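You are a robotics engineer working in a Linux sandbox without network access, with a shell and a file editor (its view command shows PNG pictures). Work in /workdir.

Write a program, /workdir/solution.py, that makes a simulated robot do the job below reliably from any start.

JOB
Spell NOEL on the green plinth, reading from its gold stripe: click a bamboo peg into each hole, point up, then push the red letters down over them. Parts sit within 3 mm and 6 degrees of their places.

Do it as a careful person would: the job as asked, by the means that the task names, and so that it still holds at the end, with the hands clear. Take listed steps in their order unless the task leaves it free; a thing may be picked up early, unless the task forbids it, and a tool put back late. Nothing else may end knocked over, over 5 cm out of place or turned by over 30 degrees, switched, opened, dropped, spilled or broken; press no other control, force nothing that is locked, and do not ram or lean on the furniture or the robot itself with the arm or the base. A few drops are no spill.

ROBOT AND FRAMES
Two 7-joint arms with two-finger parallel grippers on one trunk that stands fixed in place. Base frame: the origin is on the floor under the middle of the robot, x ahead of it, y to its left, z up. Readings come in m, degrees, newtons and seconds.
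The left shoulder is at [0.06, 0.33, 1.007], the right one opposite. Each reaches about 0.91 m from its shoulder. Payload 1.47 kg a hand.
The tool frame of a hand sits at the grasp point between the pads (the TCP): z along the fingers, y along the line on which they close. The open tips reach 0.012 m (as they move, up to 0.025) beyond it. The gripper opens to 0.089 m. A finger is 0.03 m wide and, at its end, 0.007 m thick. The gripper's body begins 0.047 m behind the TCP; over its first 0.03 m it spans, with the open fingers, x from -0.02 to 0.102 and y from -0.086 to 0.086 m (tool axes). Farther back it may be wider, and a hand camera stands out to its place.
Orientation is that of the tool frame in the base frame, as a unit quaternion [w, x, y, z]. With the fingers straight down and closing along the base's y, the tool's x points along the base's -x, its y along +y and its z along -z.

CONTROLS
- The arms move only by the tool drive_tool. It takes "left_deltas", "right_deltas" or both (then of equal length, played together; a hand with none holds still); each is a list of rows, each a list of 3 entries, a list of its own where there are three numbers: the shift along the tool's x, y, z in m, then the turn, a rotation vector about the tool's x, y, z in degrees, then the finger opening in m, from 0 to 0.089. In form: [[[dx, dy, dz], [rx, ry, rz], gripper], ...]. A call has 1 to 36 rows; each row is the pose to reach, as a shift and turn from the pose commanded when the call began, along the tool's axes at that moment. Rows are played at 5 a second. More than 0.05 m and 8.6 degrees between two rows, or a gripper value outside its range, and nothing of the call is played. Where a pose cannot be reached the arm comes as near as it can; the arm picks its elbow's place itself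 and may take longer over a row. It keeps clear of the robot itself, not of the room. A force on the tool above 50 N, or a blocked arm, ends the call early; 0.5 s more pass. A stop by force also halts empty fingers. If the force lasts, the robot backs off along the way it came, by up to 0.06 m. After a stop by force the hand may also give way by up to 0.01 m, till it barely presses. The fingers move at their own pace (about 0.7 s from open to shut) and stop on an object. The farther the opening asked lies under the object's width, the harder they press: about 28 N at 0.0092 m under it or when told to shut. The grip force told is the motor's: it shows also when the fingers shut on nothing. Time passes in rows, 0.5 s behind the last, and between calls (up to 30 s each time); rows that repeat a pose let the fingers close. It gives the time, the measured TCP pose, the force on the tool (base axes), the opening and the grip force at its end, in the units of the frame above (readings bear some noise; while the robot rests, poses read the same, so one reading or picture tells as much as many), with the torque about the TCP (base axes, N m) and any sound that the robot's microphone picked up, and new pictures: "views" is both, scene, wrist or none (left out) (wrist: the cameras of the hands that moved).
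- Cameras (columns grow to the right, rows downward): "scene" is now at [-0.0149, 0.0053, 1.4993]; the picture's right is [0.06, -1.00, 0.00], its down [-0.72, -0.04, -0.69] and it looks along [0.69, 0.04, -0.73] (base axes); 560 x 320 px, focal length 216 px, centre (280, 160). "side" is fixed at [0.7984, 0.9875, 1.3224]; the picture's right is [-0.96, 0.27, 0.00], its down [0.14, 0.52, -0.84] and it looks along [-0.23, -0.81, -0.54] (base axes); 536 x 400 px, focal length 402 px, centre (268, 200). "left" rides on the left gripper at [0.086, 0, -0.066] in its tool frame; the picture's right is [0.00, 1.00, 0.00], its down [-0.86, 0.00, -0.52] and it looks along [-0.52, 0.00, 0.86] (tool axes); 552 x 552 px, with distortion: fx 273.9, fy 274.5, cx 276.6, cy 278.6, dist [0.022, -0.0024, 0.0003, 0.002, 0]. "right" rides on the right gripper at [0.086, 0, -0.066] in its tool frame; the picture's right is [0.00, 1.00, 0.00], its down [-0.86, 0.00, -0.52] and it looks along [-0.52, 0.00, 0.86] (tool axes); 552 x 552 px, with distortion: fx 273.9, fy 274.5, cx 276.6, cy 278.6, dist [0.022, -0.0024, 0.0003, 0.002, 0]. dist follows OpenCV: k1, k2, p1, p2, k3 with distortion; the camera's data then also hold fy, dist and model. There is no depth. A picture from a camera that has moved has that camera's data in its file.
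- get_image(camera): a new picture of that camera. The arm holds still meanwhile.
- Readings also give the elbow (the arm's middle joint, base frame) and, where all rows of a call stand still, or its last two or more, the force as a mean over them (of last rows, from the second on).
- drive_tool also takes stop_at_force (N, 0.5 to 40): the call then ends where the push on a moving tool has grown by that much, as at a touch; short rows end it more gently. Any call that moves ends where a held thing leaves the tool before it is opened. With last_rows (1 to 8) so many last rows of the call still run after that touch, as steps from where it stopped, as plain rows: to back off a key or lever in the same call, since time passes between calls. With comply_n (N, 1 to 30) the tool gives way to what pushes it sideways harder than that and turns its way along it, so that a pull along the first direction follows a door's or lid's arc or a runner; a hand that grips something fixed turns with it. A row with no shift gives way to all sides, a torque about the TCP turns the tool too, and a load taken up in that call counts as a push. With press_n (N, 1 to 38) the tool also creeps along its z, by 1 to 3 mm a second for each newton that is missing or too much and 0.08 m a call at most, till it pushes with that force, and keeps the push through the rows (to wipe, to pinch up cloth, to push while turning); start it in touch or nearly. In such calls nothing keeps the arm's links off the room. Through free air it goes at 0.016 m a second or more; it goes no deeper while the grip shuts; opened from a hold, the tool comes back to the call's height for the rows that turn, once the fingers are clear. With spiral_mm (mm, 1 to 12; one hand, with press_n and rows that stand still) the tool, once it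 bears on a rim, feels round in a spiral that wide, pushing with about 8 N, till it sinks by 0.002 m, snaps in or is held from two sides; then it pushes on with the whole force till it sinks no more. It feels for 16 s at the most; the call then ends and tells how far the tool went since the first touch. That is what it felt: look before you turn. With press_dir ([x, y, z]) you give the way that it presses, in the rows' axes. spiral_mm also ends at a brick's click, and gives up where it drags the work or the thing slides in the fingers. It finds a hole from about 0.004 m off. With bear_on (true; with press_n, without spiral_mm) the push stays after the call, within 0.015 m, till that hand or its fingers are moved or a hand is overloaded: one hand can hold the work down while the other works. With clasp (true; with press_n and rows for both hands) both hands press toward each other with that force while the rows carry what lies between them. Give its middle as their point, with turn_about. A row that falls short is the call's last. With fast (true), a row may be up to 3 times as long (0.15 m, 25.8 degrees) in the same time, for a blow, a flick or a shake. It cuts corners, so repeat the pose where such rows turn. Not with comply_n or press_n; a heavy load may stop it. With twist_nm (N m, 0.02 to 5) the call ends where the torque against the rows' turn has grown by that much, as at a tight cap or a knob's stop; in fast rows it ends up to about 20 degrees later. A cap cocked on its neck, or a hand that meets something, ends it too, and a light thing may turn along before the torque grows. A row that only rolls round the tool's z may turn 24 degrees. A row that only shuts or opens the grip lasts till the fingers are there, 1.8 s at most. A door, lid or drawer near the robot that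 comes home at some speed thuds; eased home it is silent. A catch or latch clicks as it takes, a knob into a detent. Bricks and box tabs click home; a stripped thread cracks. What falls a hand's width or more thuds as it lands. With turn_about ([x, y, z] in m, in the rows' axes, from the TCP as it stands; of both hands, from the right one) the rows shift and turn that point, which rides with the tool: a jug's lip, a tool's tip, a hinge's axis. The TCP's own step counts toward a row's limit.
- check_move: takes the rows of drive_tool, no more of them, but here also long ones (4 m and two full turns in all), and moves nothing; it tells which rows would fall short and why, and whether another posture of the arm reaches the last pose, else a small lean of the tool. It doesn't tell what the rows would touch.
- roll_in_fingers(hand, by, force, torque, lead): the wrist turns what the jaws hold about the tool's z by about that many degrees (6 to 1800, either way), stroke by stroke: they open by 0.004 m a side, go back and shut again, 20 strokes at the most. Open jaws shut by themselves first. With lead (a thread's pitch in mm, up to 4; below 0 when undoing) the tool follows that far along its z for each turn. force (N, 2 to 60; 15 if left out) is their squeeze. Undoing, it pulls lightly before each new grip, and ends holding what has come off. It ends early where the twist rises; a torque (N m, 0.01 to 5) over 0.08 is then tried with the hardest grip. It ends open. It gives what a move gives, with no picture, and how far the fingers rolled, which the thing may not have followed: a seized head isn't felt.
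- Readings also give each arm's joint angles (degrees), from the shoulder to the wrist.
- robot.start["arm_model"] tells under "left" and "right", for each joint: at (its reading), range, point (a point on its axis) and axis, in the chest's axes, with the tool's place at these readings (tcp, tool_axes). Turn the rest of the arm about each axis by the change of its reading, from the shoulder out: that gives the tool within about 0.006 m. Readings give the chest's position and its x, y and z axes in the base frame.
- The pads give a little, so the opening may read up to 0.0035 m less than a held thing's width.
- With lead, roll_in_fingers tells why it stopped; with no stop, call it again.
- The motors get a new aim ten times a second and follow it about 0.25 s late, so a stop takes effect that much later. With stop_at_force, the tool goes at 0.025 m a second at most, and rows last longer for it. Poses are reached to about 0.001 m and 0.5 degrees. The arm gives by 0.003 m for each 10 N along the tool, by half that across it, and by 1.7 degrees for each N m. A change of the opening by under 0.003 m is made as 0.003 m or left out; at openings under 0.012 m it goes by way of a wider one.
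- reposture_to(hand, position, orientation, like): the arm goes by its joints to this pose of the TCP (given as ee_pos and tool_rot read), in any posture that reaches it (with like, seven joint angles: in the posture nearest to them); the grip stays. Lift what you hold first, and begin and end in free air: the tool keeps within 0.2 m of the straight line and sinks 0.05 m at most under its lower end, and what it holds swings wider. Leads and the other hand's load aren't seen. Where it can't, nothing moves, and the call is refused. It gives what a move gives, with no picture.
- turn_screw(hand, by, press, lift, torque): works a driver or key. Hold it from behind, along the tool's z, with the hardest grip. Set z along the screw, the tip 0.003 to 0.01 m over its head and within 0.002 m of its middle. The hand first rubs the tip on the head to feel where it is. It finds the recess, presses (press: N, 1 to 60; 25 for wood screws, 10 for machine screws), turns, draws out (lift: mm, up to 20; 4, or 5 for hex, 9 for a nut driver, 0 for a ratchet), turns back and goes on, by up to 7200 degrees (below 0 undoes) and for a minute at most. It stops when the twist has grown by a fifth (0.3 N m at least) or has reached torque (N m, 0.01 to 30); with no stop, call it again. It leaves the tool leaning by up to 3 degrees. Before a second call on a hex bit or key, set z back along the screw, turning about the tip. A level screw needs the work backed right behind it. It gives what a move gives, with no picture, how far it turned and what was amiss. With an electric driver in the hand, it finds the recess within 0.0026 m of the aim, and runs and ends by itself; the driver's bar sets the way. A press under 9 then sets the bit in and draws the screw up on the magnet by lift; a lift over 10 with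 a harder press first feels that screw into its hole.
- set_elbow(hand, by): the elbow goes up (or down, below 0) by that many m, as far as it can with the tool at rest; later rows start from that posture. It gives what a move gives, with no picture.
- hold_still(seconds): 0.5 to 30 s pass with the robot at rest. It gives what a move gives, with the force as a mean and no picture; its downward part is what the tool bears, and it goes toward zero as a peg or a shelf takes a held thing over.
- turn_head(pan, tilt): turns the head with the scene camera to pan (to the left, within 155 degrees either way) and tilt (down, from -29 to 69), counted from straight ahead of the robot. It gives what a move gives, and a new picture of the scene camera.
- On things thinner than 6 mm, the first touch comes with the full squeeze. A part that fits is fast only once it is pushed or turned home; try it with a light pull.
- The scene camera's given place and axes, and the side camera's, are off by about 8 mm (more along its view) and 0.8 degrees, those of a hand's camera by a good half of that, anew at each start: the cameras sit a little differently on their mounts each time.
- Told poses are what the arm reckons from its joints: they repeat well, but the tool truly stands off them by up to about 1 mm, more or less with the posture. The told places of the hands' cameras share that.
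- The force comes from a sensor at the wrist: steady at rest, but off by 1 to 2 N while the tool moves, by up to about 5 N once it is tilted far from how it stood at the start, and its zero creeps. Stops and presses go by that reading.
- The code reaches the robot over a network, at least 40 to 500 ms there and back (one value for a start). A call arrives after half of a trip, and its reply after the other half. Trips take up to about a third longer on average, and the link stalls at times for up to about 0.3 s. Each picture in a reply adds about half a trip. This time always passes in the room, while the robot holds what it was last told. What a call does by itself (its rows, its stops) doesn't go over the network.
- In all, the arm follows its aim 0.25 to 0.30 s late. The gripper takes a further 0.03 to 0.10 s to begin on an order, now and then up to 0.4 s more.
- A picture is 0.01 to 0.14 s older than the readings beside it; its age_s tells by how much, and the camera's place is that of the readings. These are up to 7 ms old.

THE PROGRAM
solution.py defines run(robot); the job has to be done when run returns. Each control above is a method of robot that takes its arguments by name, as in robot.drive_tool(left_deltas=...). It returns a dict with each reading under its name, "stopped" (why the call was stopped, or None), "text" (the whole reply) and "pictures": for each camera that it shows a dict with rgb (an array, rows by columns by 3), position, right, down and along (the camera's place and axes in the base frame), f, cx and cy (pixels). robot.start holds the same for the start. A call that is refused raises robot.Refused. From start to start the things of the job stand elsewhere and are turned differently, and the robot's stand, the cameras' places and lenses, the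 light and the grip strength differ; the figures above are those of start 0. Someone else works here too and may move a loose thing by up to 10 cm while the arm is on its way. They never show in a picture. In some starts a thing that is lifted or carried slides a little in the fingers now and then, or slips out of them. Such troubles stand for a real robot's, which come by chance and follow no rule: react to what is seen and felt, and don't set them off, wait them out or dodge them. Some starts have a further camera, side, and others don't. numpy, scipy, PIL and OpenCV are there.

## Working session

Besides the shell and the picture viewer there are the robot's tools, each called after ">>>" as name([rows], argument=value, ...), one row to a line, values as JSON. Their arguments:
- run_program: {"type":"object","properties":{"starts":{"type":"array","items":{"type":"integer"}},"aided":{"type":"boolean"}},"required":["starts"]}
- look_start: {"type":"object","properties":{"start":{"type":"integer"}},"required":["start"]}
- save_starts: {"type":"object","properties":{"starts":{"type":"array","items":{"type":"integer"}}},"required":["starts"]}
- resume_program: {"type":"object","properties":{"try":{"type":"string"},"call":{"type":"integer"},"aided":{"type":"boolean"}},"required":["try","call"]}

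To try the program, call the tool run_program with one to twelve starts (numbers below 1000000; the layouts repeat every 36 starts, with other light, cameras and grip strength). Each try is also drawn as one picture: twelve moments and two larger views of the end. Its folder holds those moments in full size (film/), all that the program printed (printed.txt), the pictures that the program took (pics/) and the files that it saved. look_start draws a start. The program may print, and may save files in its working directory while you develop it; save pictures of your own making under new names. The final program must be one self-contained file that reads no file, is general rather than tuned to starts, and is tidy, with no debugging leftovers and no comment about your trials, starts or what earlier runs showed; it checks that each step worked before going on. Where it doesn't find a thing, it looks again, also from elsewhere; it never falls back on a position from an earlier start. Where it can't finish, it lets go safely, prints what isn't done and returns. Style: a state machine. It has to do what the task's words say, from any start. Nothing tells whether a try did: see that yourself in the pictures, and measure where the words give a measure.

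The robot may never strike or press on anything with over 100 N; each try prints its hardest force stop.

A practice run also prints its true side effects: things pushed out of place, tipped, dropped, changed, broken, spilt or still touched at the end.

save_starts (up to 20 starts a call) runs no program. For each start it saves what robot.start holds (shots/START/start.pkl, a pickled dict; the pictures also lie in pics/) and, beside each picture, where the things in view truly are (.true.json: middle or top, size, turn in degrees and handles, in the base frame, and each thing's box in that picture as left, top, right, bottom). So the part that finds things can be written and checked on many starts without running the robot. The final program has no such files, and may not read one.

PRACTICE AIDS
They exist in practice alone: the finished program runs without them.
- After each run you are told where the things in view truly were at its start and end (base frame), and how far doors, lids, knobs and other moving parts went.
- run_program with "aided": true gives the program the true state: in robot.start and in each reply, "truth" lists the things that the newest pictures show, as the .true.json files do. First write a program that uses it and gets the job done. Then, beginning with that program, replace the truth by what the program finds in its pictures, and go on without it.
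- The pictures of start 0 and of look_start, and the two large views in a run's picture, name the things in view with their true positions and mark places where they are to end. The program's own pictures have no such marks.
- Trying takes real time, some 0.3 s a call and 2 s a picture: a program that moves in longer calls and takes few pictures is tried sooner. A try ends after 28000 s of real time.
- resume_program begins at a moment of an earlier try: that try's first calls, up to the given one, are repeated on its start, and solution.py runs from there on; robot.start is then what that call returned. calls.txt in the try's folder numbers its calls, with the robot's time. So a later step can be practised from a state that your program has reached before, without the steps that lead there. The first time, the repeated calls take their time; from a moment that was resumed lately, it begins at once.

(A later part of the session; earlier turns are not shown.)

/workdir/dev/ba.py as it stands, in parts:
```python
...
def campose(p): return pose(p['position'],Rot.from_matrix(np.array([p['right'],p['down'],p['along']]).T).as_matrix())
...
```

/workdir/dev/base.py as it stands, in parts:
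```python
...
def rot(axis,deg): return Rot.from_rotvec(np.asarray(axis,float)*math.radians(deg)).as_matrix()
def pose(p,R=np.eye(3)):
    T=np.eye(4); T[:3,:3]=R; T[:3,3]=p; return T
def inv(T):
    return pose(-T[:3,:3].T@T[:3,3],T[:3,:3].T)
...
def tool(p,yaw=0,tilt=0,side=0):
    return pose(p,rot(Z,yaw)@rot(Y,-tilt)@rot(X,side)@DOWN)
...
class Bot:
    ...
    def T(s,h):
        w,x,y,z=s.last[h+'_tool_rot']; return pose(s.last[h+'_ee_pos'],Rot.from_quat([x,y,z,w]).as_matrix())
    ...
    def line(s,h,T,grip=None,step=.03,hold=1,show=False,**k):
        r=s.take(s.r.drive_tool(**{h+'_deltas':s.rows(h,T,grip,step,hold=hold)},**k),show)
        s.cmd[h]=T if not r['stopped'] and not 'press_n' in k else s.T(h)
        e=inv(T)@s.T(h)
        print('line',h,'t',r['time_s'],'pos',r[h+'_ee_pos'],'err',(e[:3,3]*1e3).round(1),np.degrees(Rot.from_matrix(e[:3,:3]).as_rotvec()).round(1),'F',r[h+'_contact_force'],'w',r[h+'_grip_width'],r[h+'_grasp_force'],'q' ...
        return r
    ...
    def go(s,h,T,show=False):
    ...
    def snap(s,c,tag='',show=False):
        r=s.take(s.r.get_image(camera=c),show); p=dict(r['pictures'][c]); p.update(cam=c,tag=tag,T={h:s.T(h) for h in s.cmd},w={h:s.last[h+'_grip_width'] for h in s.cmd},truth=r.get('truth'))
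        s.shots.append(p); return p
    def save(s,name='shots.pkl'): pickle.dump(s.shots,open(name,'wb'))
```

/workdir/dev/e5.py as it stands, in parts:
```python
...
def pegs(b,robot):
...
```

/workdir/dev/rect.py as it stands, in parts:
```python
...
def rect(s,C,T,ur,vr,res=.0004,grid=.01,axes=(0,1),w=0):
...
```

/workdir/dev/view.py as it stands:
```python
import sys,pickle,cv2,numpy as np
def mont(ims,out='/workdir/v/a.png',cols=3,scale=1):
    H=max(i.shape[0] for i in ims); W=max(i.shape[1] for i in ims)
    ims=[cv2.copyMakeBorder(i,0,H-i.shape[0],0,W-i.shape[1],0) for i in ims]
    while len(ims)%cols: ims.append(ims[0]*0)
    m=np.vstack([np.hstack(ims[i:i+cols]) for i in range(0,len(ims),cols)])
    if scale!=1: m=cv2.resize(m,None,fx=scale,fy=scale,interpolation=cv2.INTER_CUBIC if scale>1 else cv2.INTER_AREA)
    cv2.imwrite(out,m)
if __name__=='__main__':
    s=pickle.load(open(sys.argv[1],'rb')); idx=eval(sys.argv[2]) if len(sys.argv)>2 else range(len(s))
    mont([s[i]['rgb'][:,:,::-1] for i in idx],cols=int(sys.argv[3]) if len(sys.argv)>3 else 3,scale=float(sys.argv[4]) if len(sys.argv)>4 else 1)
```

>>> resume_program(try="008_start2", call=74, aided=true)

```text
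start 2: the program ran to its end; ended at 168 s after 19 calls; force stops 1, the hardest at 50 N; side effects: sign o is still touched; picture: runs/009_start2/film.png
truly, at the start (base frame, m): tall letter n middle [0.488, -0.346, 0.807], turned 132.0 degrees; tall letter o middle [0.561, 0.326, 0.807], turned 79.0 degrees; tall letter e middle [0.625, -0.249, 0.807], turned -139.0 degrees; tall letter l middle [0.552, 0.243, 0.807], turned 174.0 degrees; bamboo peg middle [0.475, 0.1, 0.771], turned -90.0 degrees; bamboo peg middle [0.475, 0.06, 0.771], turned -90.0 degrees; bamboo peg middle [0.475, 0.02, 0.771], turned -90.0 degrees; bamboo peg middle [0.475, -0.02, 0.771], turned -90.0 degrees; bamboo peg middle [0.475, -0.06, 0.771], turned -90.0 degrees; bamboo peg middle [0.475, -0.1, 0.771], turned -90.0 degrees; bamboo peg middle [0.475, -0.14, 0.771], turned -90.0 degrees; sign plinth middle [0.595, -0.02, 0.764], turned -90.0 degrees; sign kit board middle [0.535, -0.02, 0.752], turned -90.0 degrees; foam letter b middle [0.783, -0.044, 0.761], turned 171.0 degrees; number one template middle [0.803, 0.166, 0.74], turned -90.0 degrees; set square middle [0.786, 0.091, 0.741], turned -178.0 degrees
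truly, at the end (base frame, m): tall letter n middle [0.488, -0.346, 0.807], turned 132.0 degrees; tall letter o middle [0.563, 0.326, 0.936], turned 79.0 degrees; tall letter e middle [0.625, -0.249, 0.807], turned -139.0 degrees; tall letter l middle [0.552, 0.243, 0.807], turned 174.0 degrees; bamboo peg middle [0.594, 0.128, 0.777], turned -90.0 degrees; bamboo peg middle [0.594, 0.079, 0.776], turned -90.0 degrees; bamboo peg middle [0.594, 0.021, 0.778], turned -90.0 degrees; bamboo peg middle [0.594, -0.041, 0.777], turned -92.0 degrees; bamboo peg middle [0.594, -0.073, 0.777], turned -94.0 degrees; bamboo peg middle [0.594, -0.121, 0.778], turned -90.0 degrees; bamboo peg middle [0.594, -0.162, 0.777], turned -90.0 degrees; letter x template middle [0.729, 0.343, 0.741], turned -90.0 degrees; letter y template middle [0.764, 0.3, 0.74], turned -90.0 degrees; long foam block middle [0.814, 0.286, 0.763], turned -73.0 degrees; outlined number two template middle [0.808, 0.257, 0.741], turned -80.0 degrees; number one template middle [0.803, 0.166, 0.74], turned -90.0 degrees
.0 q [15.7, 25.3, 9.4, 118.3, -61.1, 18.0, -100.7] None
line left t 140.6 pos [0.5945, 0.0781, 0.8137] err [-0.7  0.1 -0.2] [-0.4  0.5 -0. ] F [0.4, -0.5, -0.6] w 0.0082 28.0 q [15.6, 25.3, 9.5, 118.3, -61.1, 17.9, -100.7] None
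line left t 142.6 pos [0.5945, 0.0782, 0.8137] err [-1.7  0.2 -2. ] [-0.4  0.5 -0. ] F [-0.6, -0.4, 3.2] w 0.0082 27.8 q [15.6, 25.3, 9.4, 118.3, -61.1, 17.9, -100.6] None
   >> {'stops so far': '1, the hardest at 50 N'}
line left t 144.5 pos [0.5947, 0.0782, 0.8131] err [-2.6  0.2 -3.1] [-0.3  0.3 -0.1] F [-1.2, -1.0, 5.1] w 0.0082 27.9 q [15.7, 25.4, 9.3, 118.3, -61.4, 17.7, -100.4] None
   >> {'stops so far': '1, the hardest at 50 N'}
line left t 146.5 pos [0.5948, 0.0782, 0.8114] err [-2.8  0.2 -3.3] [-0.3  0.3 -0.1] F [-1.4, -1.1, 5.5] w 0.0082 28.4 q [15.8, 25.7, 9.1, 118.2, -61.8, 17.5, -99.9] None
   >> {'heard': 'snap', 'stops so far': '1, the hardest at 50 N'}
line left t 148.5 pos [0.5947, 0.0782, 0.8111] err [-3.6  0.2 -4.8] [-0.3  0.1 -0.1] F [-0.5, -1.2, 6.5] w 0.0082 28.0 q [16.1, 25.7, 8.8, 118.3, -62.3, 17.4, -99.4] None
   >> {'stops so far': '1, the hardest at 50 N'}
line left t 149.8 pos [0.5939, 0.0789, 0.8137] err [-0.2  0.9 -0.5] [-0.3  0.1 -0.1] F [0.5, -0.2, -0.6] w 0.0195 0.1 q [15.8, 25.1, 9.1, 118.6, -61.8, 17.5, -99.9] None
line left t 151.0 pos [0.5944, 0.0785, 0.8636] err [-0.6  0.5 -0.2] [-0.3  0.1 -0.1] F [0.4, -0.1, -0.6] w 0.0195 0.1 q [11.8, 19.0, 14.6, 119.8, -51.4, 21.8, -110.2] None
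line left t 153.2 pos [0.5008, 0.1998, 1.0017] err [-1.5 -0.2 -1.1] [-0.4  0.3 -0.1] F [0.4, 0.0, -0.7] w 0.0195 0.1 q [8.2, -21.0, 10.4, 142.8, -11.6, 30.2, -152.4] None
LETTER o
go left t 160.8 err [0.8 0.3 0.2] [ 0.2 -0.1  0.1] like [  0. -12.  -1. 138.  13.  25. 158.] q [-1.8, -11.8, 1.2, 137.7, 14.6, 25.3, 156.7] None
line left t 162.3 pos [0.5607, 0.3259, 0.9083] err [ 0.3 -0.2  0. ] [0.3 0.1 0.1] F [0.5, -0.1, -0.5] w 0.0885 0.1 q [1.5, -2.8, 0.2, 142.7, 25.1, 11.7, 147.1] None
line left t 164.2 pos [0.5611, 0.3258, 0.8481] err [ 0.1 -0.2  0.4] [0.3 0.  0.1] F [0.2, -0.1, -0.3] w 0.0885 0.1 q [0.7, 7.0, 5.3, 141.4, 51.0, 3.0, 124.2] None
line left t 166.3 pos [0.5609, 0.3267, 0.8506] err [-0.8  0.7 -1.9] [ 0.4 -0.3  0.1] F [-1.7, 0.1, 4.7] w 0.0421 25.5 q [0.4, 6.6, 5.5, 141.4, 51.7, 3.0, 123.5] None
line left t 168.2 pos [0.5608, 0.326, 0.9792] err [-0.2 -0.  -0.7] [0.1 0.1 0. ] F [0.1, 0.2, -0.6] w 0.0417 24.6 q [-0.3, -11.0, -0.1, 138.4, 14.5, 23.9, 156.8] None
refused it found no way there; nothing moved
```

```bash
cd /workdir; sed -e 's/ q \[[^]]*\]//' -e 's/^line //' -e 's/ like \[[^]]*\]//' -e 's/ pos \[[^]]*\] err \[[^]]*\] \[[^]]*\]//' -e 's/ None//' runs/009*/printed.txt | grep -v '>> {}' | cut -c1-170 | tr '\n' '|' | sed 's/LETTER/\nLETTER/g' | tr -s ' '; python3 dev/view.py runs/009*/shots.pkl "range(len(s))" 6 0.55
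```

```text
left t 137.2 F [0.5, -0.4, -0.6] w 0.0203 0.2|left t 139.0 F [0.2, 0.0, -0.8] w 0.0203 0.0|left t 140.6 F [0.4, -0.5, -0.6] w 0.0082 28.0|left t 142.6 F [-0.6, -0.4, 3.2] w 0.0082 27.8| >> {'stops so far': '1, the hardest at 50 N'}|left t 144.5 F [-1.2, -1.0, 5.1] w 0.0082 27.9| >> {'stops so far': '1, the hardest at 50 N'}|left t 146.5 F [-1.4, -1.1, 5.5] w 0.0082 28.4| >> {'heard': 'snap', 'stops so far': '1, the hardest at 50 N'}|left t 148.5 F [-0.5, -1.2, 6.5] w 0.0082 28.0| >> {'stops so far': '1, the hardest at 50 N'}|left t 149.8 F [0.5, -0.2, -0.6] w 0.0195 0.1|left t 151.0 F [0.4, -0.1, -0.6] w 0.0195 0.1|left t 153.2 F [0.4, 0.0, -0.7] w 0.0195 0.1|
LETTER o|go left t 160.8 err [0.8 0.3 0.2] [ 0.2 -0.1 0.1]|left t 162.3 F [0.5, -0.1, -0.5] w 0.0885 0.1|left t 164.2 F [0.2, -0.1, -0.3] w 0.0885 0.1|left t 166.3 F [-1.7, 0.1, 4.7] w 0.0421 25.5|left t 168.2 F [0.1, 0.2, -0.6] w 0.0417 24.6|refused it found no way there; nothing moved|
```

View /workdir/v/a.png

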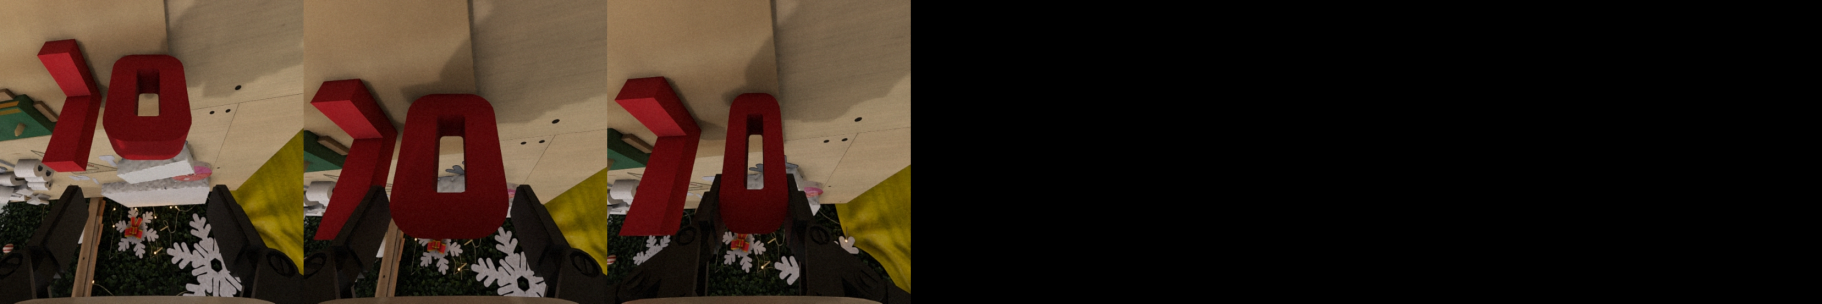

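```bash
cd /workdir; cat > dev/e6.py <<'E'
def P(*a): print('#',*a)
def run(robot):
    b=Bot(robot); dep=.02915
    p=np.array([.594,.078,.798-.014+dep])
    b.line('left',tool(p+.04*Z,0,30),grip=.02); b.line('left',tool(p,0,30),step=.01); b.line('left',tool(p,0,30),grip=0,hold=3)
    r=b.line('left',tool(p-.012*Z,0,30),step=.002,hold=2); P(r.get('heard'),r['left_contact_force'],r['left_ee_pos'])
    b.line('left',tool(p,0,30),grip=.02,hold=3); b.line('left',tool(p+.05*Z,0,30)); b.line('left',tool([.5,.2,1.0],0,30))
    tr={'n':([.488,-.346],132,.123,'right'),'o':([.561,.326],79,.041,'left'),'e':([.625,-.249],-139,-.041,'right'),'l':([.552,.243],174,-.123,'left')}
    for k in 'oenl':
        c,yaw,ty,h=tr[k]; sg=1 if h=='left' else -1; P('LETTER',k)
        L=pose(c+[.807],rot(Z,yaw))
        g=pose([0,0,0],rot(Z,90))@tool([0,.023 if k=='l' else 0,.055-.028+.0265],0,30) if k in 'enl' else tool([0,0,.045])
        G=L@g
        if not b.go(h,pose([0,0,.14])@G): P('no go'); continue
        b.line(h,pose([0,0,.06])@G,grip=.05 if k in'lo' else .089); b.snap(h,'pre'+k)
        b.line(h,G,step=.015); b.snap(h,'at'+k)['L']=L
        for w in {'e':(.070,.067,.064),'n':(.067,.06,.05,0),'o':(.027,.024,.02,0),'l':(.021,.018,0)}[k]:
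            r=b.line(h,G,grip=w,hold=3); P('grip',w,r[h+'_grip_width'],r[h+'_grasp_force'])
        g=inv(L)@b.T(h); b.snap(h,'shut'+k)['L']=L
        b.line(h,pose([0,0,.14])@G)
        Tg=pose([.594,-.02+ty,.776+.055],rot(Z,90 if k=='o' else -90))@g
        if k=='o': r=b.line(h,pose([0,0,.12])@Tg)
        else:
            r=b.go(h,pose([0,0,.13])@Tg)
            if r is None:
                b.go(h,pose(b.T(h)[:3,3]+[0,0,.05],tool([0,0,0],yaw+90)[:3,:3])); b.go(h,tool([.5,ty*.5,1.05])); r=b.go(h,pose([0,0,.13])@Tg)
        if r is None or r['stopped']: P('carry failed',r and r['stopped']); b.go(h,tool([.40,sg*.45,1.05],-sg*20)); continue
        b.line(h,pose([0,0,.03])@Tg); b.snap(h,'hover'+k)['L']=b.T(h)@inv(g)
        def push(Tg):
          for d in (14,8,4,0,-4,-8,-12,-16,-20):
            r=b.line(h,pose([0,0,d*.001])@Tg,step=.002,hold=2); P('height',d,round((r[h+'_ee_pos'][2]-Tg[2,3])*1e3,1),r[h+'_contact_force'],r.get('heard',''),r['stopped'] or '')
            if r[h+'_contact_force'][2]>22 or r['stopped'] or r.get('heard') or (k=='e' and d==4 and b.grip[h]>0): break
        push(Tg)
        b.snap(h,'down'+k)
        b.line(h,b.T(h),grip=.04 if k in'lo' else .078,hold=4); b.line(h,pose([0,0,.08])@Tg,step=.01); p=b.snap(h,'after'+k); P([(t['centre'],t['yaw'],t['tilt']) for t in p['truth'] if t['name']=='tall letter '+k])
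        if k in 'e':
            Tp=tool([.594,-.02+ty+.004,.886+.0285],0,30); b.line(h,pose([0,0,.035])@Tp,grip=0,hold=5); push(Tp); b.line(h,pose([0,0,.05])@Tp); p=b.snap(h,'pushed'+k); P([(t['centre'],t['yaw'],t['tilt']) for t in p['truth'] if t['name']=='tall letter '+k])
        b.line(h,pose([-.05,0,.14])@Tg); b.go(h,tool([.40,sg*.45,1.05],-sg*20))
    b.save()
E
cat dev/base.py dev/e6.py > solution.py
```

```text
(no output)
```

>>> resume_program(try="008_start2", call=74, aided=true)

```text
start 2: the program ran to its end; ended at 336 s after 126 calls; force stops 0; side effects: none; picture: runs/010_start2/film.png
truly, at the start (base frame, m): tall letter n middle [0.488, -0.346, 0.807], turned 132.0 degrees; tall letter o middle [0.561, 0.326, 0.807], turned 79.0 degrees; tall letter e middle [0.625, -0.249, 0.807], turned -139.0 degrees; tall letter l middle [0.552, 0.243, 0.807], turned 174.0 degrees; bamboo peg middle [0.475, 0.1, 0.771], turned -90.0 degrees; bamboo peg middle [0.475, 0.06, 0.771], turned -90.0 degrees; bamboo peg middle [0.475, 0.02, 0.771], turned -90.0 degrees; bamboo peg middle [0.475, -0.02, 0.771], turned -90.0 degrees; bamboo peg middle [0.475, -0.06, 0.771], turned -90.0 degrees; bamboo peg middle [0.475, -0.1, 0.771], turned -90.0 degrees; bamboo peg middle [0.475, -0.14, 0.771], turned -90.0 degrees; sign plinth middle [0.595, -0.02, 0.764], turned -90.0 degrees; sign kit board middle [0.535, -0.02, 0.752], turned -90.0 degrees; foam letter b middle [0.783, -0.044, 0.761], turned 171.0 degrees; number one template middle [0.803, 0.166, 0.74], turned -90.0 degrees; set square middle [0.786, 0.091, 0.741], turned -178.0 degrees
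truly, at the end (base frame, m): tall letter n middle [0.556, 0.109, 0.788], turned -68.0 degrees; tall letter o middle [0.596, 0.021, 0.831], turned 90.0 degrees; tall letter e middle [0.596, -0.06, 0.831], turned -90.0 degrees; tall letter l middle [0.675, -0.136, 0.778], turned -95.0 degrees; bamboo peg middle [0.597, 0.13, 0.787], turned -96.0 degrees; bamboo peg middle [0.596, 0.079, 0.779], turned -99.0 degrees; bamboo peg middle [0.596, 0.022, 0.778], turned -90.0 degrees; bamboo peg middle [0.596, -0.04, 0.778], turned -92.0 degrees; bamboo peg middle [0.596, -0.072, 0.777], turned -95.0 degrees; bamboo peg middle [0.596, -0.12, 0.776], turned -88.0 degrees; bamboo peg middle [0.596, -0.161, 0.777], turned -90.0 degrees
truly, parts that move: first pink pin box lid turns from 0 (shut) to 95 (open) degrees: -0 at the start, -0 to -0 on the way, -0 at the end
1] err [ 0.4  0.6 -0.4] [0.  0.2 0. ] F [0.5, -0.1, -0.7] w 0.0148 21.5 q [41.9, 33.8, 3.8, 86.7, -34.5, 42.7, -113.0] None
line left t 313.5 pos [0.5948, -0.1218, 0.9075] err [-5.1 -1.2 -6.8] [ 0.2 -0.1  0.1] F [-0.8, 0.8, 8.7] w 0.0148 21.6 q [41.9, 34.7, 3.6, 86.7, -35.0, 41.6, -112.3] None
# height 14 22.5 [-0.8, 0.8, 8.7]  
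line left t 315.1 pos [0.5955, -0.1222, 0.9069] err [ -8.4  -1.6 -11.2] [ 0.5 -0.3 -0.1] F [-0.7, 1.0, 13.8] w 0.0148 21.6 q [42.0, 34.7, 3.5, 86.8, -35.4, 41.1, -111.9] None
# height 8 21.9 [-0.7, 1.0, 13.8]  
line left t 316.6 pos [0.5971, -0.1227, 0.906] err [-11.4  -2.1 -13.1] [ 0.4 -0.8 -0.2] F [0.1, 1.1, 17.3] w 0.0148 21.4 q [42.1, 34.9, 3.2, 86.8, -35.8, 40.7, -111.4] None
# height 4 21.0 [0.1, 1.1, 17.3]  
line left t 318.2 pos [0.5981, -0.1227, 0.9057] err [-14.1  -2.1 -15.8] [ 0.5 -1.  -0.3] F [1.1, 1.3, 19.7] w 0.0148 21.3 q [42.2, 35.0, 3.0, 86.9, -36.2, 40.3, -111.0] None
# height 0 20.7 [1.1, 1.3, 19.7]  
line left t 319.8 pos [0.5995, -0.1215, 0.9039] err [-16.4  -0.9 -17. ] [ 0.4 -1.4 -0.3] F [2.2, 2.6, 21.6] w 0.0148 21.3 q [42.3, 35.2, 2.7, 87.0, -36.5, 40.0, -110.7] None
# height -4 18.9 [2.2, 2.6, 21.6]  
line left t 321.2 pos [0.6012, -0.119, 0.8983] err [-17.1   1.6 -14.7] [-0.  -1.4 -0.2] F [3.2, 5.2, 21.0] w 0.0152 22.7 q [42.4, 35.7, 2.4, 87.0, -36.9, 39.9, -110.4] None
# height -8 13.3 [3.2, 5.2, 21.0]  
line left t 322.7 pos [0.602, -0.1176, 0.8933] err [-17.3   3.  -13.5] [-0.4 -1.4 -0.1] F [3.2, 6.7, 21.0] w 0.0152 23.5 q [42.5, 36.1, 2.2, 87.0, -37.2, 39.7, -110.2] None
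# height -12 8.3 [3.2, 6.7, 21.0]  
line left t 324.3 pos [0.6026, -0.1167, 0.8904] err [-18.4   3.9 -14.1] [-0.4 -1.4 -0.1] F [3.3, 7.3, 22.4] w 0.0156 23.0 q [42.4, 36.3, 2.1, 87.1, -37.4, 39.4, -109.9] None
# height -16 5.4 [3.3, 7.3, 22.4]  
line left t 326.0 pos [0.6026, -0.1172, 0.8906] err [-0.1 -0.5 -0.2] [ 0.1  0.2 -0.1] F [-0.1, -2.4, -0.9] w 0.0402 0.1 q [42.1, 36.3, 2.4, 87.2, -37.3, 39.4, -110.0] None
line left t 328.4 pos [0.594, -0.1209, 0.9654] err [-0.4 -0.3 -0.2] [ 0.  -0.2  0.1] F [0.4, -0.1, -0.7] w 0.0402 0.0 q [41.1, 31.1, 5.7, 83.2, -32.9, 48.4, -116.1] None
# [([0.675, -0.136, 0.778], -95.0, 106)]
line left t 329.9 pos [0.544, -0.1206, 1.0248] err [-0.1  0.   0.3] [-0.1 -0.2  0.1] F [0.5, -0.4, -0.6] w 0.0406 0.2 q [43.0, 21.8, 7.8, 87.4, -31.9, 54.7, -115.2] None
go left t 335.6 err [ 0.2 -0.2  0. ] [ 0.   0.2 -0.1] like [-19. -23.  -0. 126.  -0.  77. 141.] q [-18.1, -23.0, -1.1, 125.7, -0.5, 77.4, 141.2] None
```

```bash
cd /workdir; grep -E '^#|refused' runs/010*/printed.txt | cut -c1-150; python3 dev/view.py runs/010*/shots.pkl "[i for i in range(len(s)) if s[i]['tag'][:3]!='pre']" 5 0.55
```

```text
# snap [-2.8, 1.4, 12.1] [0.5947, 0.0779, 0.8101]
# LETTER o
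# grip 0.027 0.0273 1.3
# grip 0.024 0.0246 4.0
# grip 0.02 0.0215 7.4
# grip 0 0.0175 25.4
# height 14 14.3 [0.1, 0.5, -0.3]  
# height 8 8.3 [-0.2, 0.4, -0.1]  
# height 4 5.4 [0.0, 0.6, 2.5]  
# height 0 5.4 [-2.0, 1.9, 8.3]  
# height -4 5.3 [-4.1, 3.3, 14.2]  
# height -8 5.2 [-4.7, 3.6, 18.7]  
# height -12 4.9 [-6.5, 4.0, 23.6]  
# [([0.596, 0.02, 0.831], 90.0, 0)]
# LETTER e
# grip 0.07 0.0698 0.0
# grip 0.067 0.0655 0.4
# grip 0.064 0.0632 1.6
# height 14 14.7 [0.1, 0.1, 1.2]  
# height 8 9.2 [0.5, 0.2, 1.6]  stopped in row 3 (right hand): the held thing left the tool; the commanded pose is now the measured one
# [([0.595, -0.061, 0.831], -90.0, 0)]
# height 14 13.9 [0.4, 0.6, -0.1]  
# height 8 8.6 [0.0, 0.6, 0.1]  
# height 4 3.5 [0.2, 0.2, -0.4]  
# height 0 0.1 [0.2, 0.2, -0.3]  
# height -4 -3.3 [0.2, 0.2, 0.9]  
# height -8 -7.8 [-0.3, 0.1, 1.3]  
# height -12 -10.8 [0.2, 0.3, 2.1]  
# height -16 -14.3 [0.2, 0.3, 3.1]  
# height -20 -17.9 [0.0, 0.2, 4.6]  
# [([0.595, -0.061, 0.831], -90.0, 0)]
# LETTER n
# grip 0.067 0.0671 1.3
# grip 0.06 0.0589 3.3
# grip 0.05 0.0511 7.5
# grip 0 0.0421 24.1
# height 14 14.4 [0.8, -0.1, 0.3]  
# height 8 7.9 [-0.1, 0.2, -0.3]  
# height 4 4.6 [0.5, 0.0, 0.4]  
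# height 0 -0.2 [0.4, -0.3, 0.0]  
# height -4 -0.3 [-0.6, -1.2, 5.0]  
# height -8 -0.4 [-2.4, -3.3, 10.1]  
# height -12 -0.6 [-3.1, -4.4, 14.2]  
# height -16 -0.7 [-3.0, -4.2, 17.9]  
# height -20 -0.9 [-2.6, -4.7, 21.0]  
# [([0.557, 0.109, 0.789], -69.0, 109)]
# LETTER l
# grip 0.021 0.0222 3.0
# grip 0.018 0.0191 3.8
# grip 0 0.0148 21.0
refused it found no way there; nothing moved
# height 14 22.5 [-0.8, 0.8, 8.7]  
# height 8 21.9 [-0.7, 1.0, 13.8]  
# height 4 21.0 [0.1, 1.1, 17.3]  
# height 0 20.7 [1.1, 1.3, 19.7]  
# height -4 18.9 [2.2, 2.6, 21.6]  
# height -8 13.3 [3.2, 5.2, 21.0]  
# height -12 8.3 [3.2, 6.7, 21.0]  
# height -16 5.4 [3.3, 7.3, 22.4]  
# [([0.675, -0.136, 0.778], -95.0, 106)]
```

View /workdir/v/a.png

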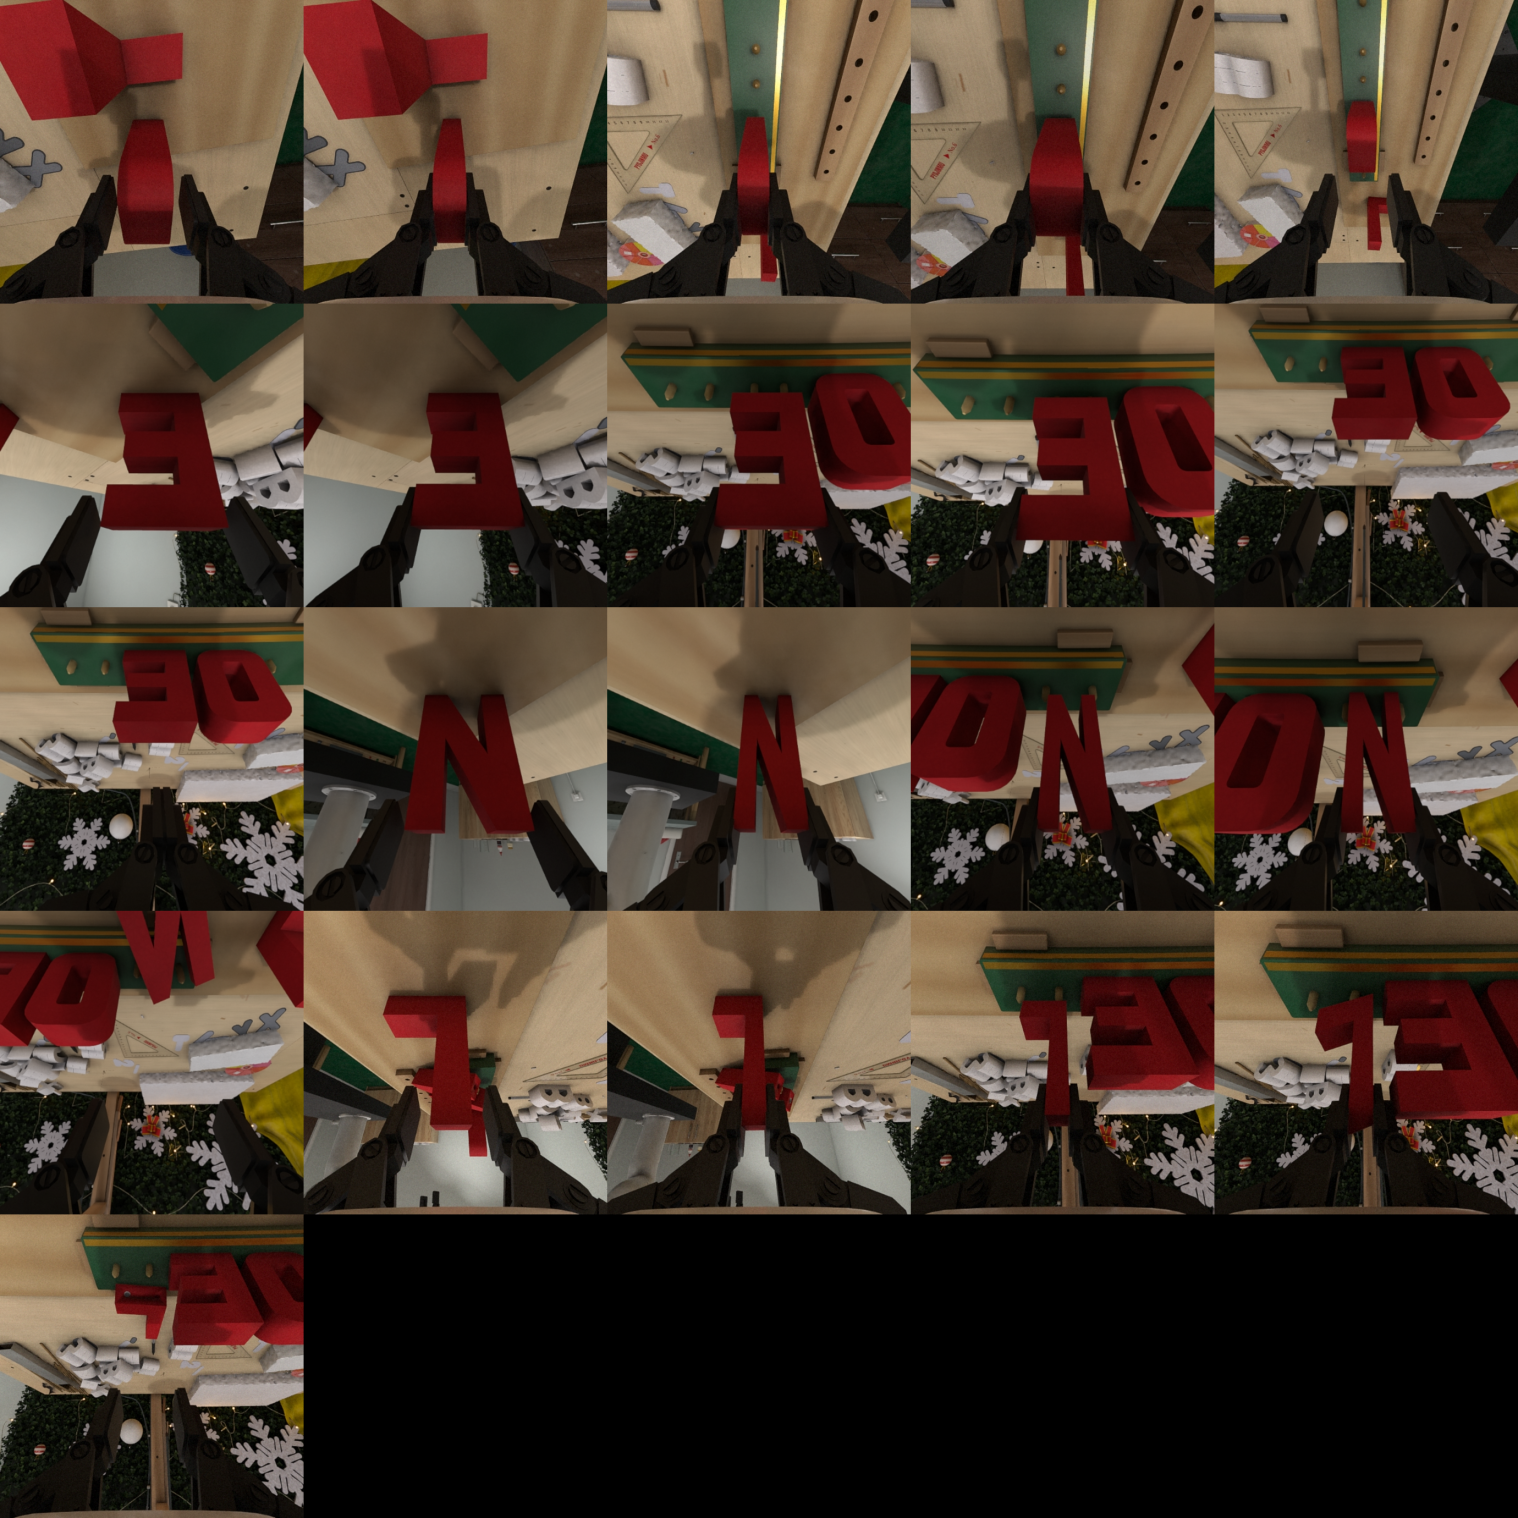

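```bash
cd /workdir; grep -A14 "^# grip 0 0.0175" runs/010*/printed.txt | grep ^line | sed -e 's/ q \[[^]]*\]//' | cut -c1-160; python3 - <<'E'
import sys; sys.path.insert(0,'/workdir/dev')
from view import *
S={s['tag']:s for s in pickle.load(open('/workdir/runs/010_start2/shots.pkl','rb'))}
def c(t,x,y,w,k): 
    im=S[t]['rgb'][y:y+w,x:x+w,::-1]; im=(255*(im/255.)**.6).astype(np.uint8)
    return cv2.resize(im,(480,480),interpolation=cv2.INTER_CUBIC)
mont([c('hovero',150,190,260,2),c('downo',150,190,260,2),c('afterl',180,80,140,3),c('hovere',30,120,120,3),c('atn',150,140,340,3),c('aftern',200,0,200,3)])
E
```

```text
line left t 161.0 pos [0.561, 0.3262, 0.9923] err [-0.2  0.  -0.3] [ 0.2 -0.  -0.1] F [0.2, 0.4, -0.1] w 0.0175 25.9 None
line left t 164.0 pos [0.5946, 0.0215, 0.9963] err [-0.3 -0.4  0.2] [ 0.  -0.2  0. ] F [-0.1, 0.4, -0.1] w 0.0175 26.0 None
line left t 165.4 pos [0.5941, 0.022, 0.9065] err [-0.8  0.1  0. ] [ 0.  -0.2  0. ] F [0.1, 0.4, -0.1] w 0.0175 26.2 None
line left t 168.2 pos [0.5946, 0.0213, 0.8908] err [-0.1 -0.4 -0.3] [ 0.  -0.2  0. ] F [0.1, 0.5, -0.3] w 0.0296 28.4 None
line left t 170.0 pos [0.5947, 0.0213, 0.8848] err [-0.1 -0.5 -0.3] [ 0.  -0.2  0. ] F [-0.2, 0.4, -0.1] w 0.03 28.3 None
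line left t 171.7 pos [0.5947, 0.0214, 0.8819] err [-0.2 -0.5 -1.4] [ 0.  -0.2  0. ] F [0.0, 0.6, 2.5] w 0.03 27.6 None
line left t 173.3 pos [0.5949, 0.0213, 0.8819] err [-0.1 -0.7 -5.4] [-0.1 -0.1  0. ] F [-2.0, 1.9, 8.3] w 0.03 28.3 None
line left t 174.9 pos [0.5956, 0.0208, 0.8818] err [ 0.4 -1.4 -9.3] [-0.1 -0.2  0. ] F [-4.1, 3.3, 14.2] w 0.03 27.6 None
line left t 176.5 pos [0.5958, 0.0209, 0.8817] err [  0.3  -1.6 -13.2] [ 0.2 -0.1  0. ] F [-4.7, 3.6, 18.7] w 0.03 27.9 None
```

View /workdir/v/a.png

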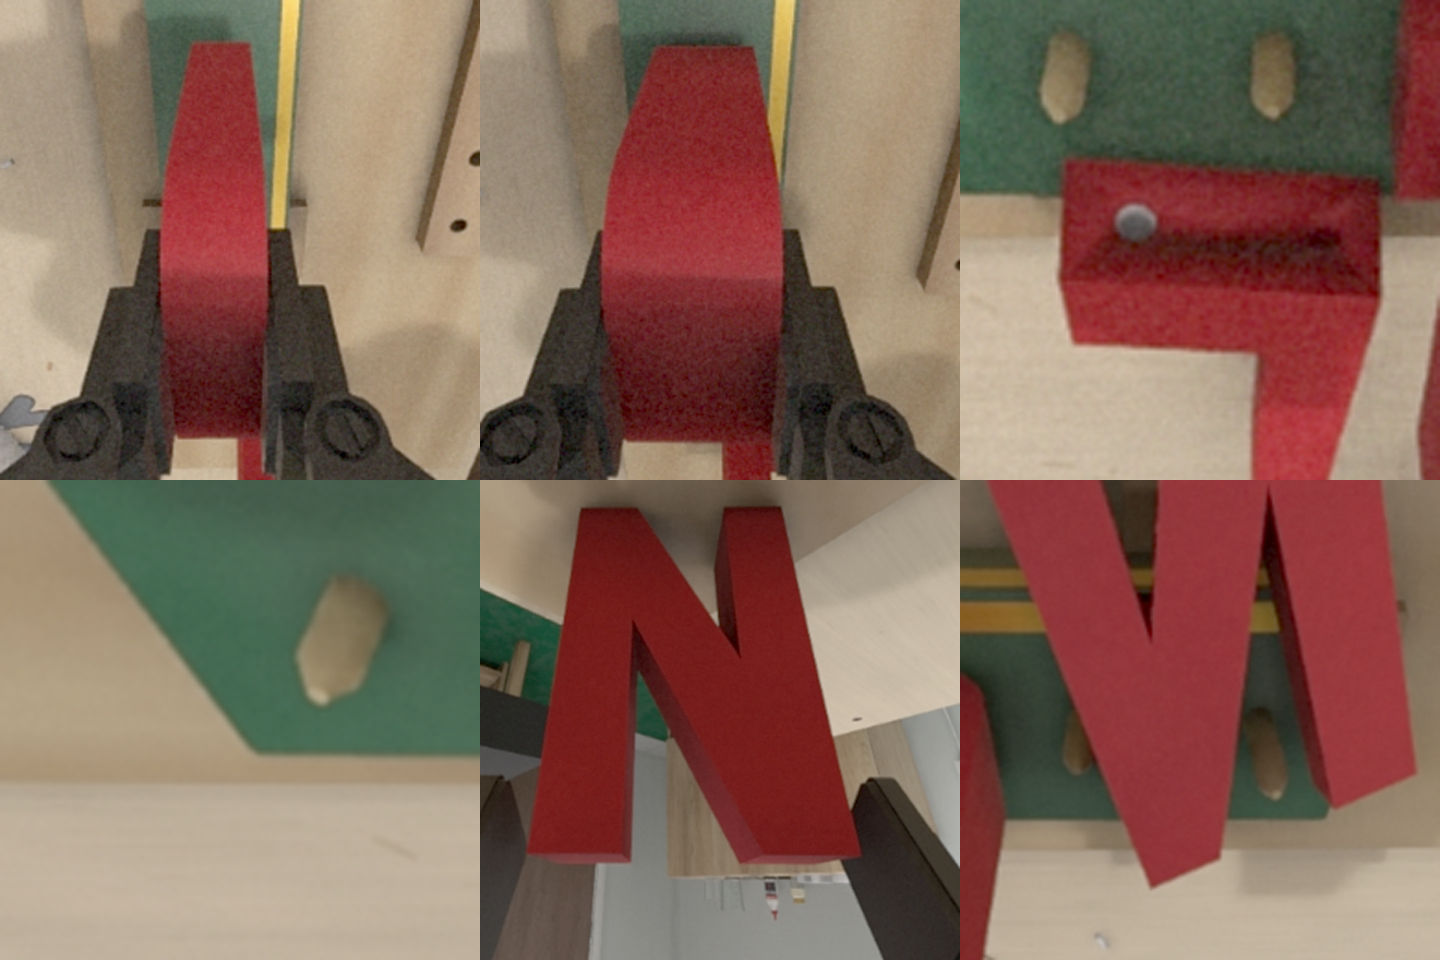

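```bash
cd /workdir; grep -A9 "^# grip 0.064" runs/010*/printed.txt | grep -v '^#' | sed -e 's/ q \[[^]]*\]//' | cut -c1-200; cat > dev/r2.py <<'E'
import sys; sys.path.insert(0,'/workdir/dev')
from rect import *
cal=pickle.load(open('v/cal2.pkl','rb'))
S={s['tag']:s for s in pickle.load(open('/workdir/runs/010_start2/shots.pkl','rb'))}
ims=[]
for t,p in (('atn','atn'),('pree','ate'),('prel','atl')):
    s=S[t]; C=campose(s)@cal[s['cam']]; s['cx']-=.5; s['cy']-=.5
    ims.append(rect(s,C,S[p]['L'],(-.05,.05),(-.065,.065),res=.0002,axes=(0,2),w=-.015))
mont(ims)
E
python3 dev/r2.py
```

```text
line right t 203.3 pos [0.6251, -0.2495, 1.0008] err [-0.5 -0.3 -0. ] [0.1 0.2 0.3] F [0.4, 0.0, -0.4] w 0.0632 1.9 None
go right t 205.0 err [0.1 0.4 0.2] [-0.2 -0.  -0.1] like [  30.    6.    1.  111.  -24.   39. -134.] None
line right t 206.6 pos [0.5937, -0.0613, 0.9148] err [ 0.  -0.2 -0.1] [-0.1 -0.   0.1] F [0.1, 0.3, -0.4] w 0.0632 0.9 None
line right t 209.5 pos [0.5937, -0.0611, 0.8994] err [-0.3 -0.  -0.7] [-0.1 -0.   0.1] F [0.1, 0.1, 1.2] w 0.0632 2.4 None
line right t 210.4 pos [0.594, -0.0611, 0.8939] err [-0.8 -0.  -0.9] [-0.1 -0.1 -0. ] F [0.5, 0.2, 1.6] w 0.0632 2.0 stopped in row 3 (right hand): the held thing left the tool; the commanded pose is 
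line right t 212.3 pos [0.5939, -0.0612, 0.8935] err [ 0.3 -0.1  0.3] [0.  0.1 0. ] F [0.1, 0.5, -0.4] w 0.0784 0.0 None
line right t 214.7 pos [0.5933, -0.061, 0.9649] err [ 0.3  0.1 -0.4] [-0.1 -0.  -0. ] F [0.2, 0.4, -1.1] w 0.0784 0.0 None
```

View /workdir/v/a.png

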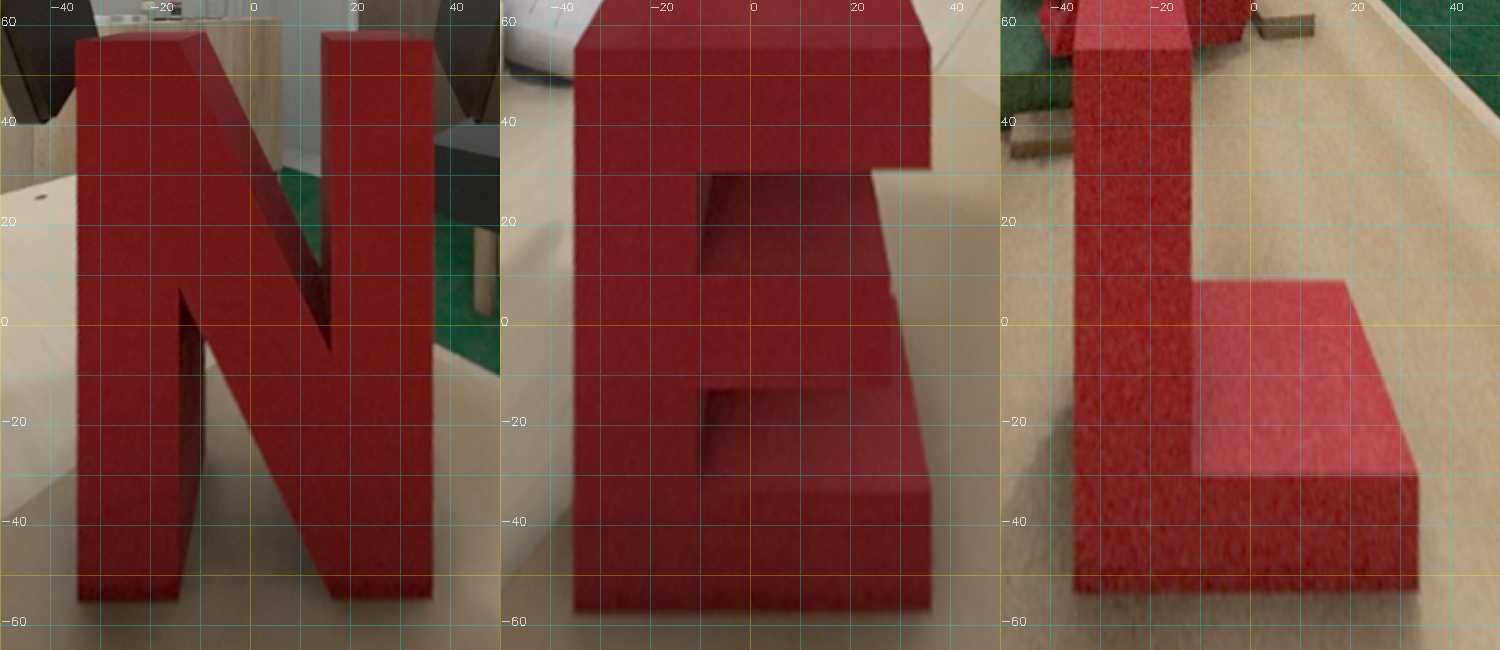

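```bash
cd /workdir
cat > dev/e6.py <<'E'
def P(*a): print('#',*a)
def run(robot):
    b=Bot(robot)
    b.line('left',tool([.5,.2,1.0],0,30))
    tr={'n':([.488,-.346],132,.123,'right'),'o':([.561,.326],79,.041,'left'),'e':([.625,-.249],-139,-.041,'right'),'l':([.552,.243],174,-.123,'left')}
    def tru(k,h,tag,g):
        p=b.snap(h,tag+k); L=b.T(h)@inv(g); P(tag,[(t['centre'],t['yaw'],t['tilt']) for t in p['truth'] if t['name']=='tall letter '+k],'expected',L[:3,3].round(4))
    for k in 'olne':
        c,yaw,ty,h=tr[k]; sg=1 if h=='left' else -1; P('LETTER',k)
        L=pose(c+[.807],rot(Z,yaw))
        g=pose([0,0,0],rot(Z,90))@tool([0,.023 if k=='l' else 0,.055-.028+.0265],0,30) if k in 'enl' else tool([0,0,.045],0,20)
        G=L@g
        if not b.go(h,pose([0,0,.14])@G): P('no go'); continue
        b.line(h,G,grip=.05 if k in'lo' else .089)
        r=b.line(h,G,grip={'e':.060,'n':.062,'o':.018,'l':.020}[k],hold=3); P('grip',r[h+'_grip_width'],r[h+'_grasp_force'])
        g=inv(L)@b.T(h)
        b.line(h,pose([0,0,.14])@G)
        Tg=pose([.594,-.02+ty,.776],rot(Z,90)@rot(X,-10 if k=='o' else 0) if k=='o' else rot(Z,-90))@pose([0,0,.055])@g
        if k=='o': r=b.line(h,pose([0,0,.12])@Tg)
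        else:
            r=b.go(h,pose([0,0,.13])@Tg)
            if r is None:
                b.go(h,pose(b.T(h)[:3,3]+[0,0,.05],tool([0,0,0],yaw+90)[:3,:3])); b.go(h,tool([.5,ty*.5,1.05])); r=b.go(h,pose([0,0,.13])@Tg)
        if r is None or r['stopped']: P('carry failed',r and r['stopped']); b.go(h,tool([.40,sg*.45,1.05],-sg*20)); continue
        b.line(h,pose([0,0,.03])@Tg); tru(k,h,'hover',g)
        for d in (16,12,8,4,0,-4,-8):
            r=b.line(h,pose([0,0,d*.001])@Tg,step=.003,hold=0); P('height',d,round((r[h+'_ee_pos'][2]-Tg[2,3])*1e3,1),r[h+'_contact_force'],r[h+'_grip_width'],r[h+'_grasp_force'],r.get('heard',''),r['stopped'] or '')
            if r[h+'_contact_force'][2]>10 or r['stopped']: break
        tru(k,h,'down',g)
        if k=='n':
            for d in (3,6,10):
                r=b.line(h,pose([0,0,d*.001])@Tg,step=.003,hold=0); P('pull',d,round((r[h+'_ee_pos'][2]-Tg[2,3])*1e3,1),r[h+'_contact_force'])
            tru(k,h,'pulled',g)
        b.line(h,b.T(h),grip=.04 if k in'lo' else .078,hold=2); b.line(h,pose([0,0,.08])@Tg,step=.02); tru(k,h,'after',g)
        b.line(h,pose([-.05,0,.14])@Tg)
        if k in 'l': b.go(h,tool([.40,sg*.35,1.05],-sg*20))
    b.save()
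E
cat dev/base.py dev/e6.py > solution.py
```

```text
(no output)
```

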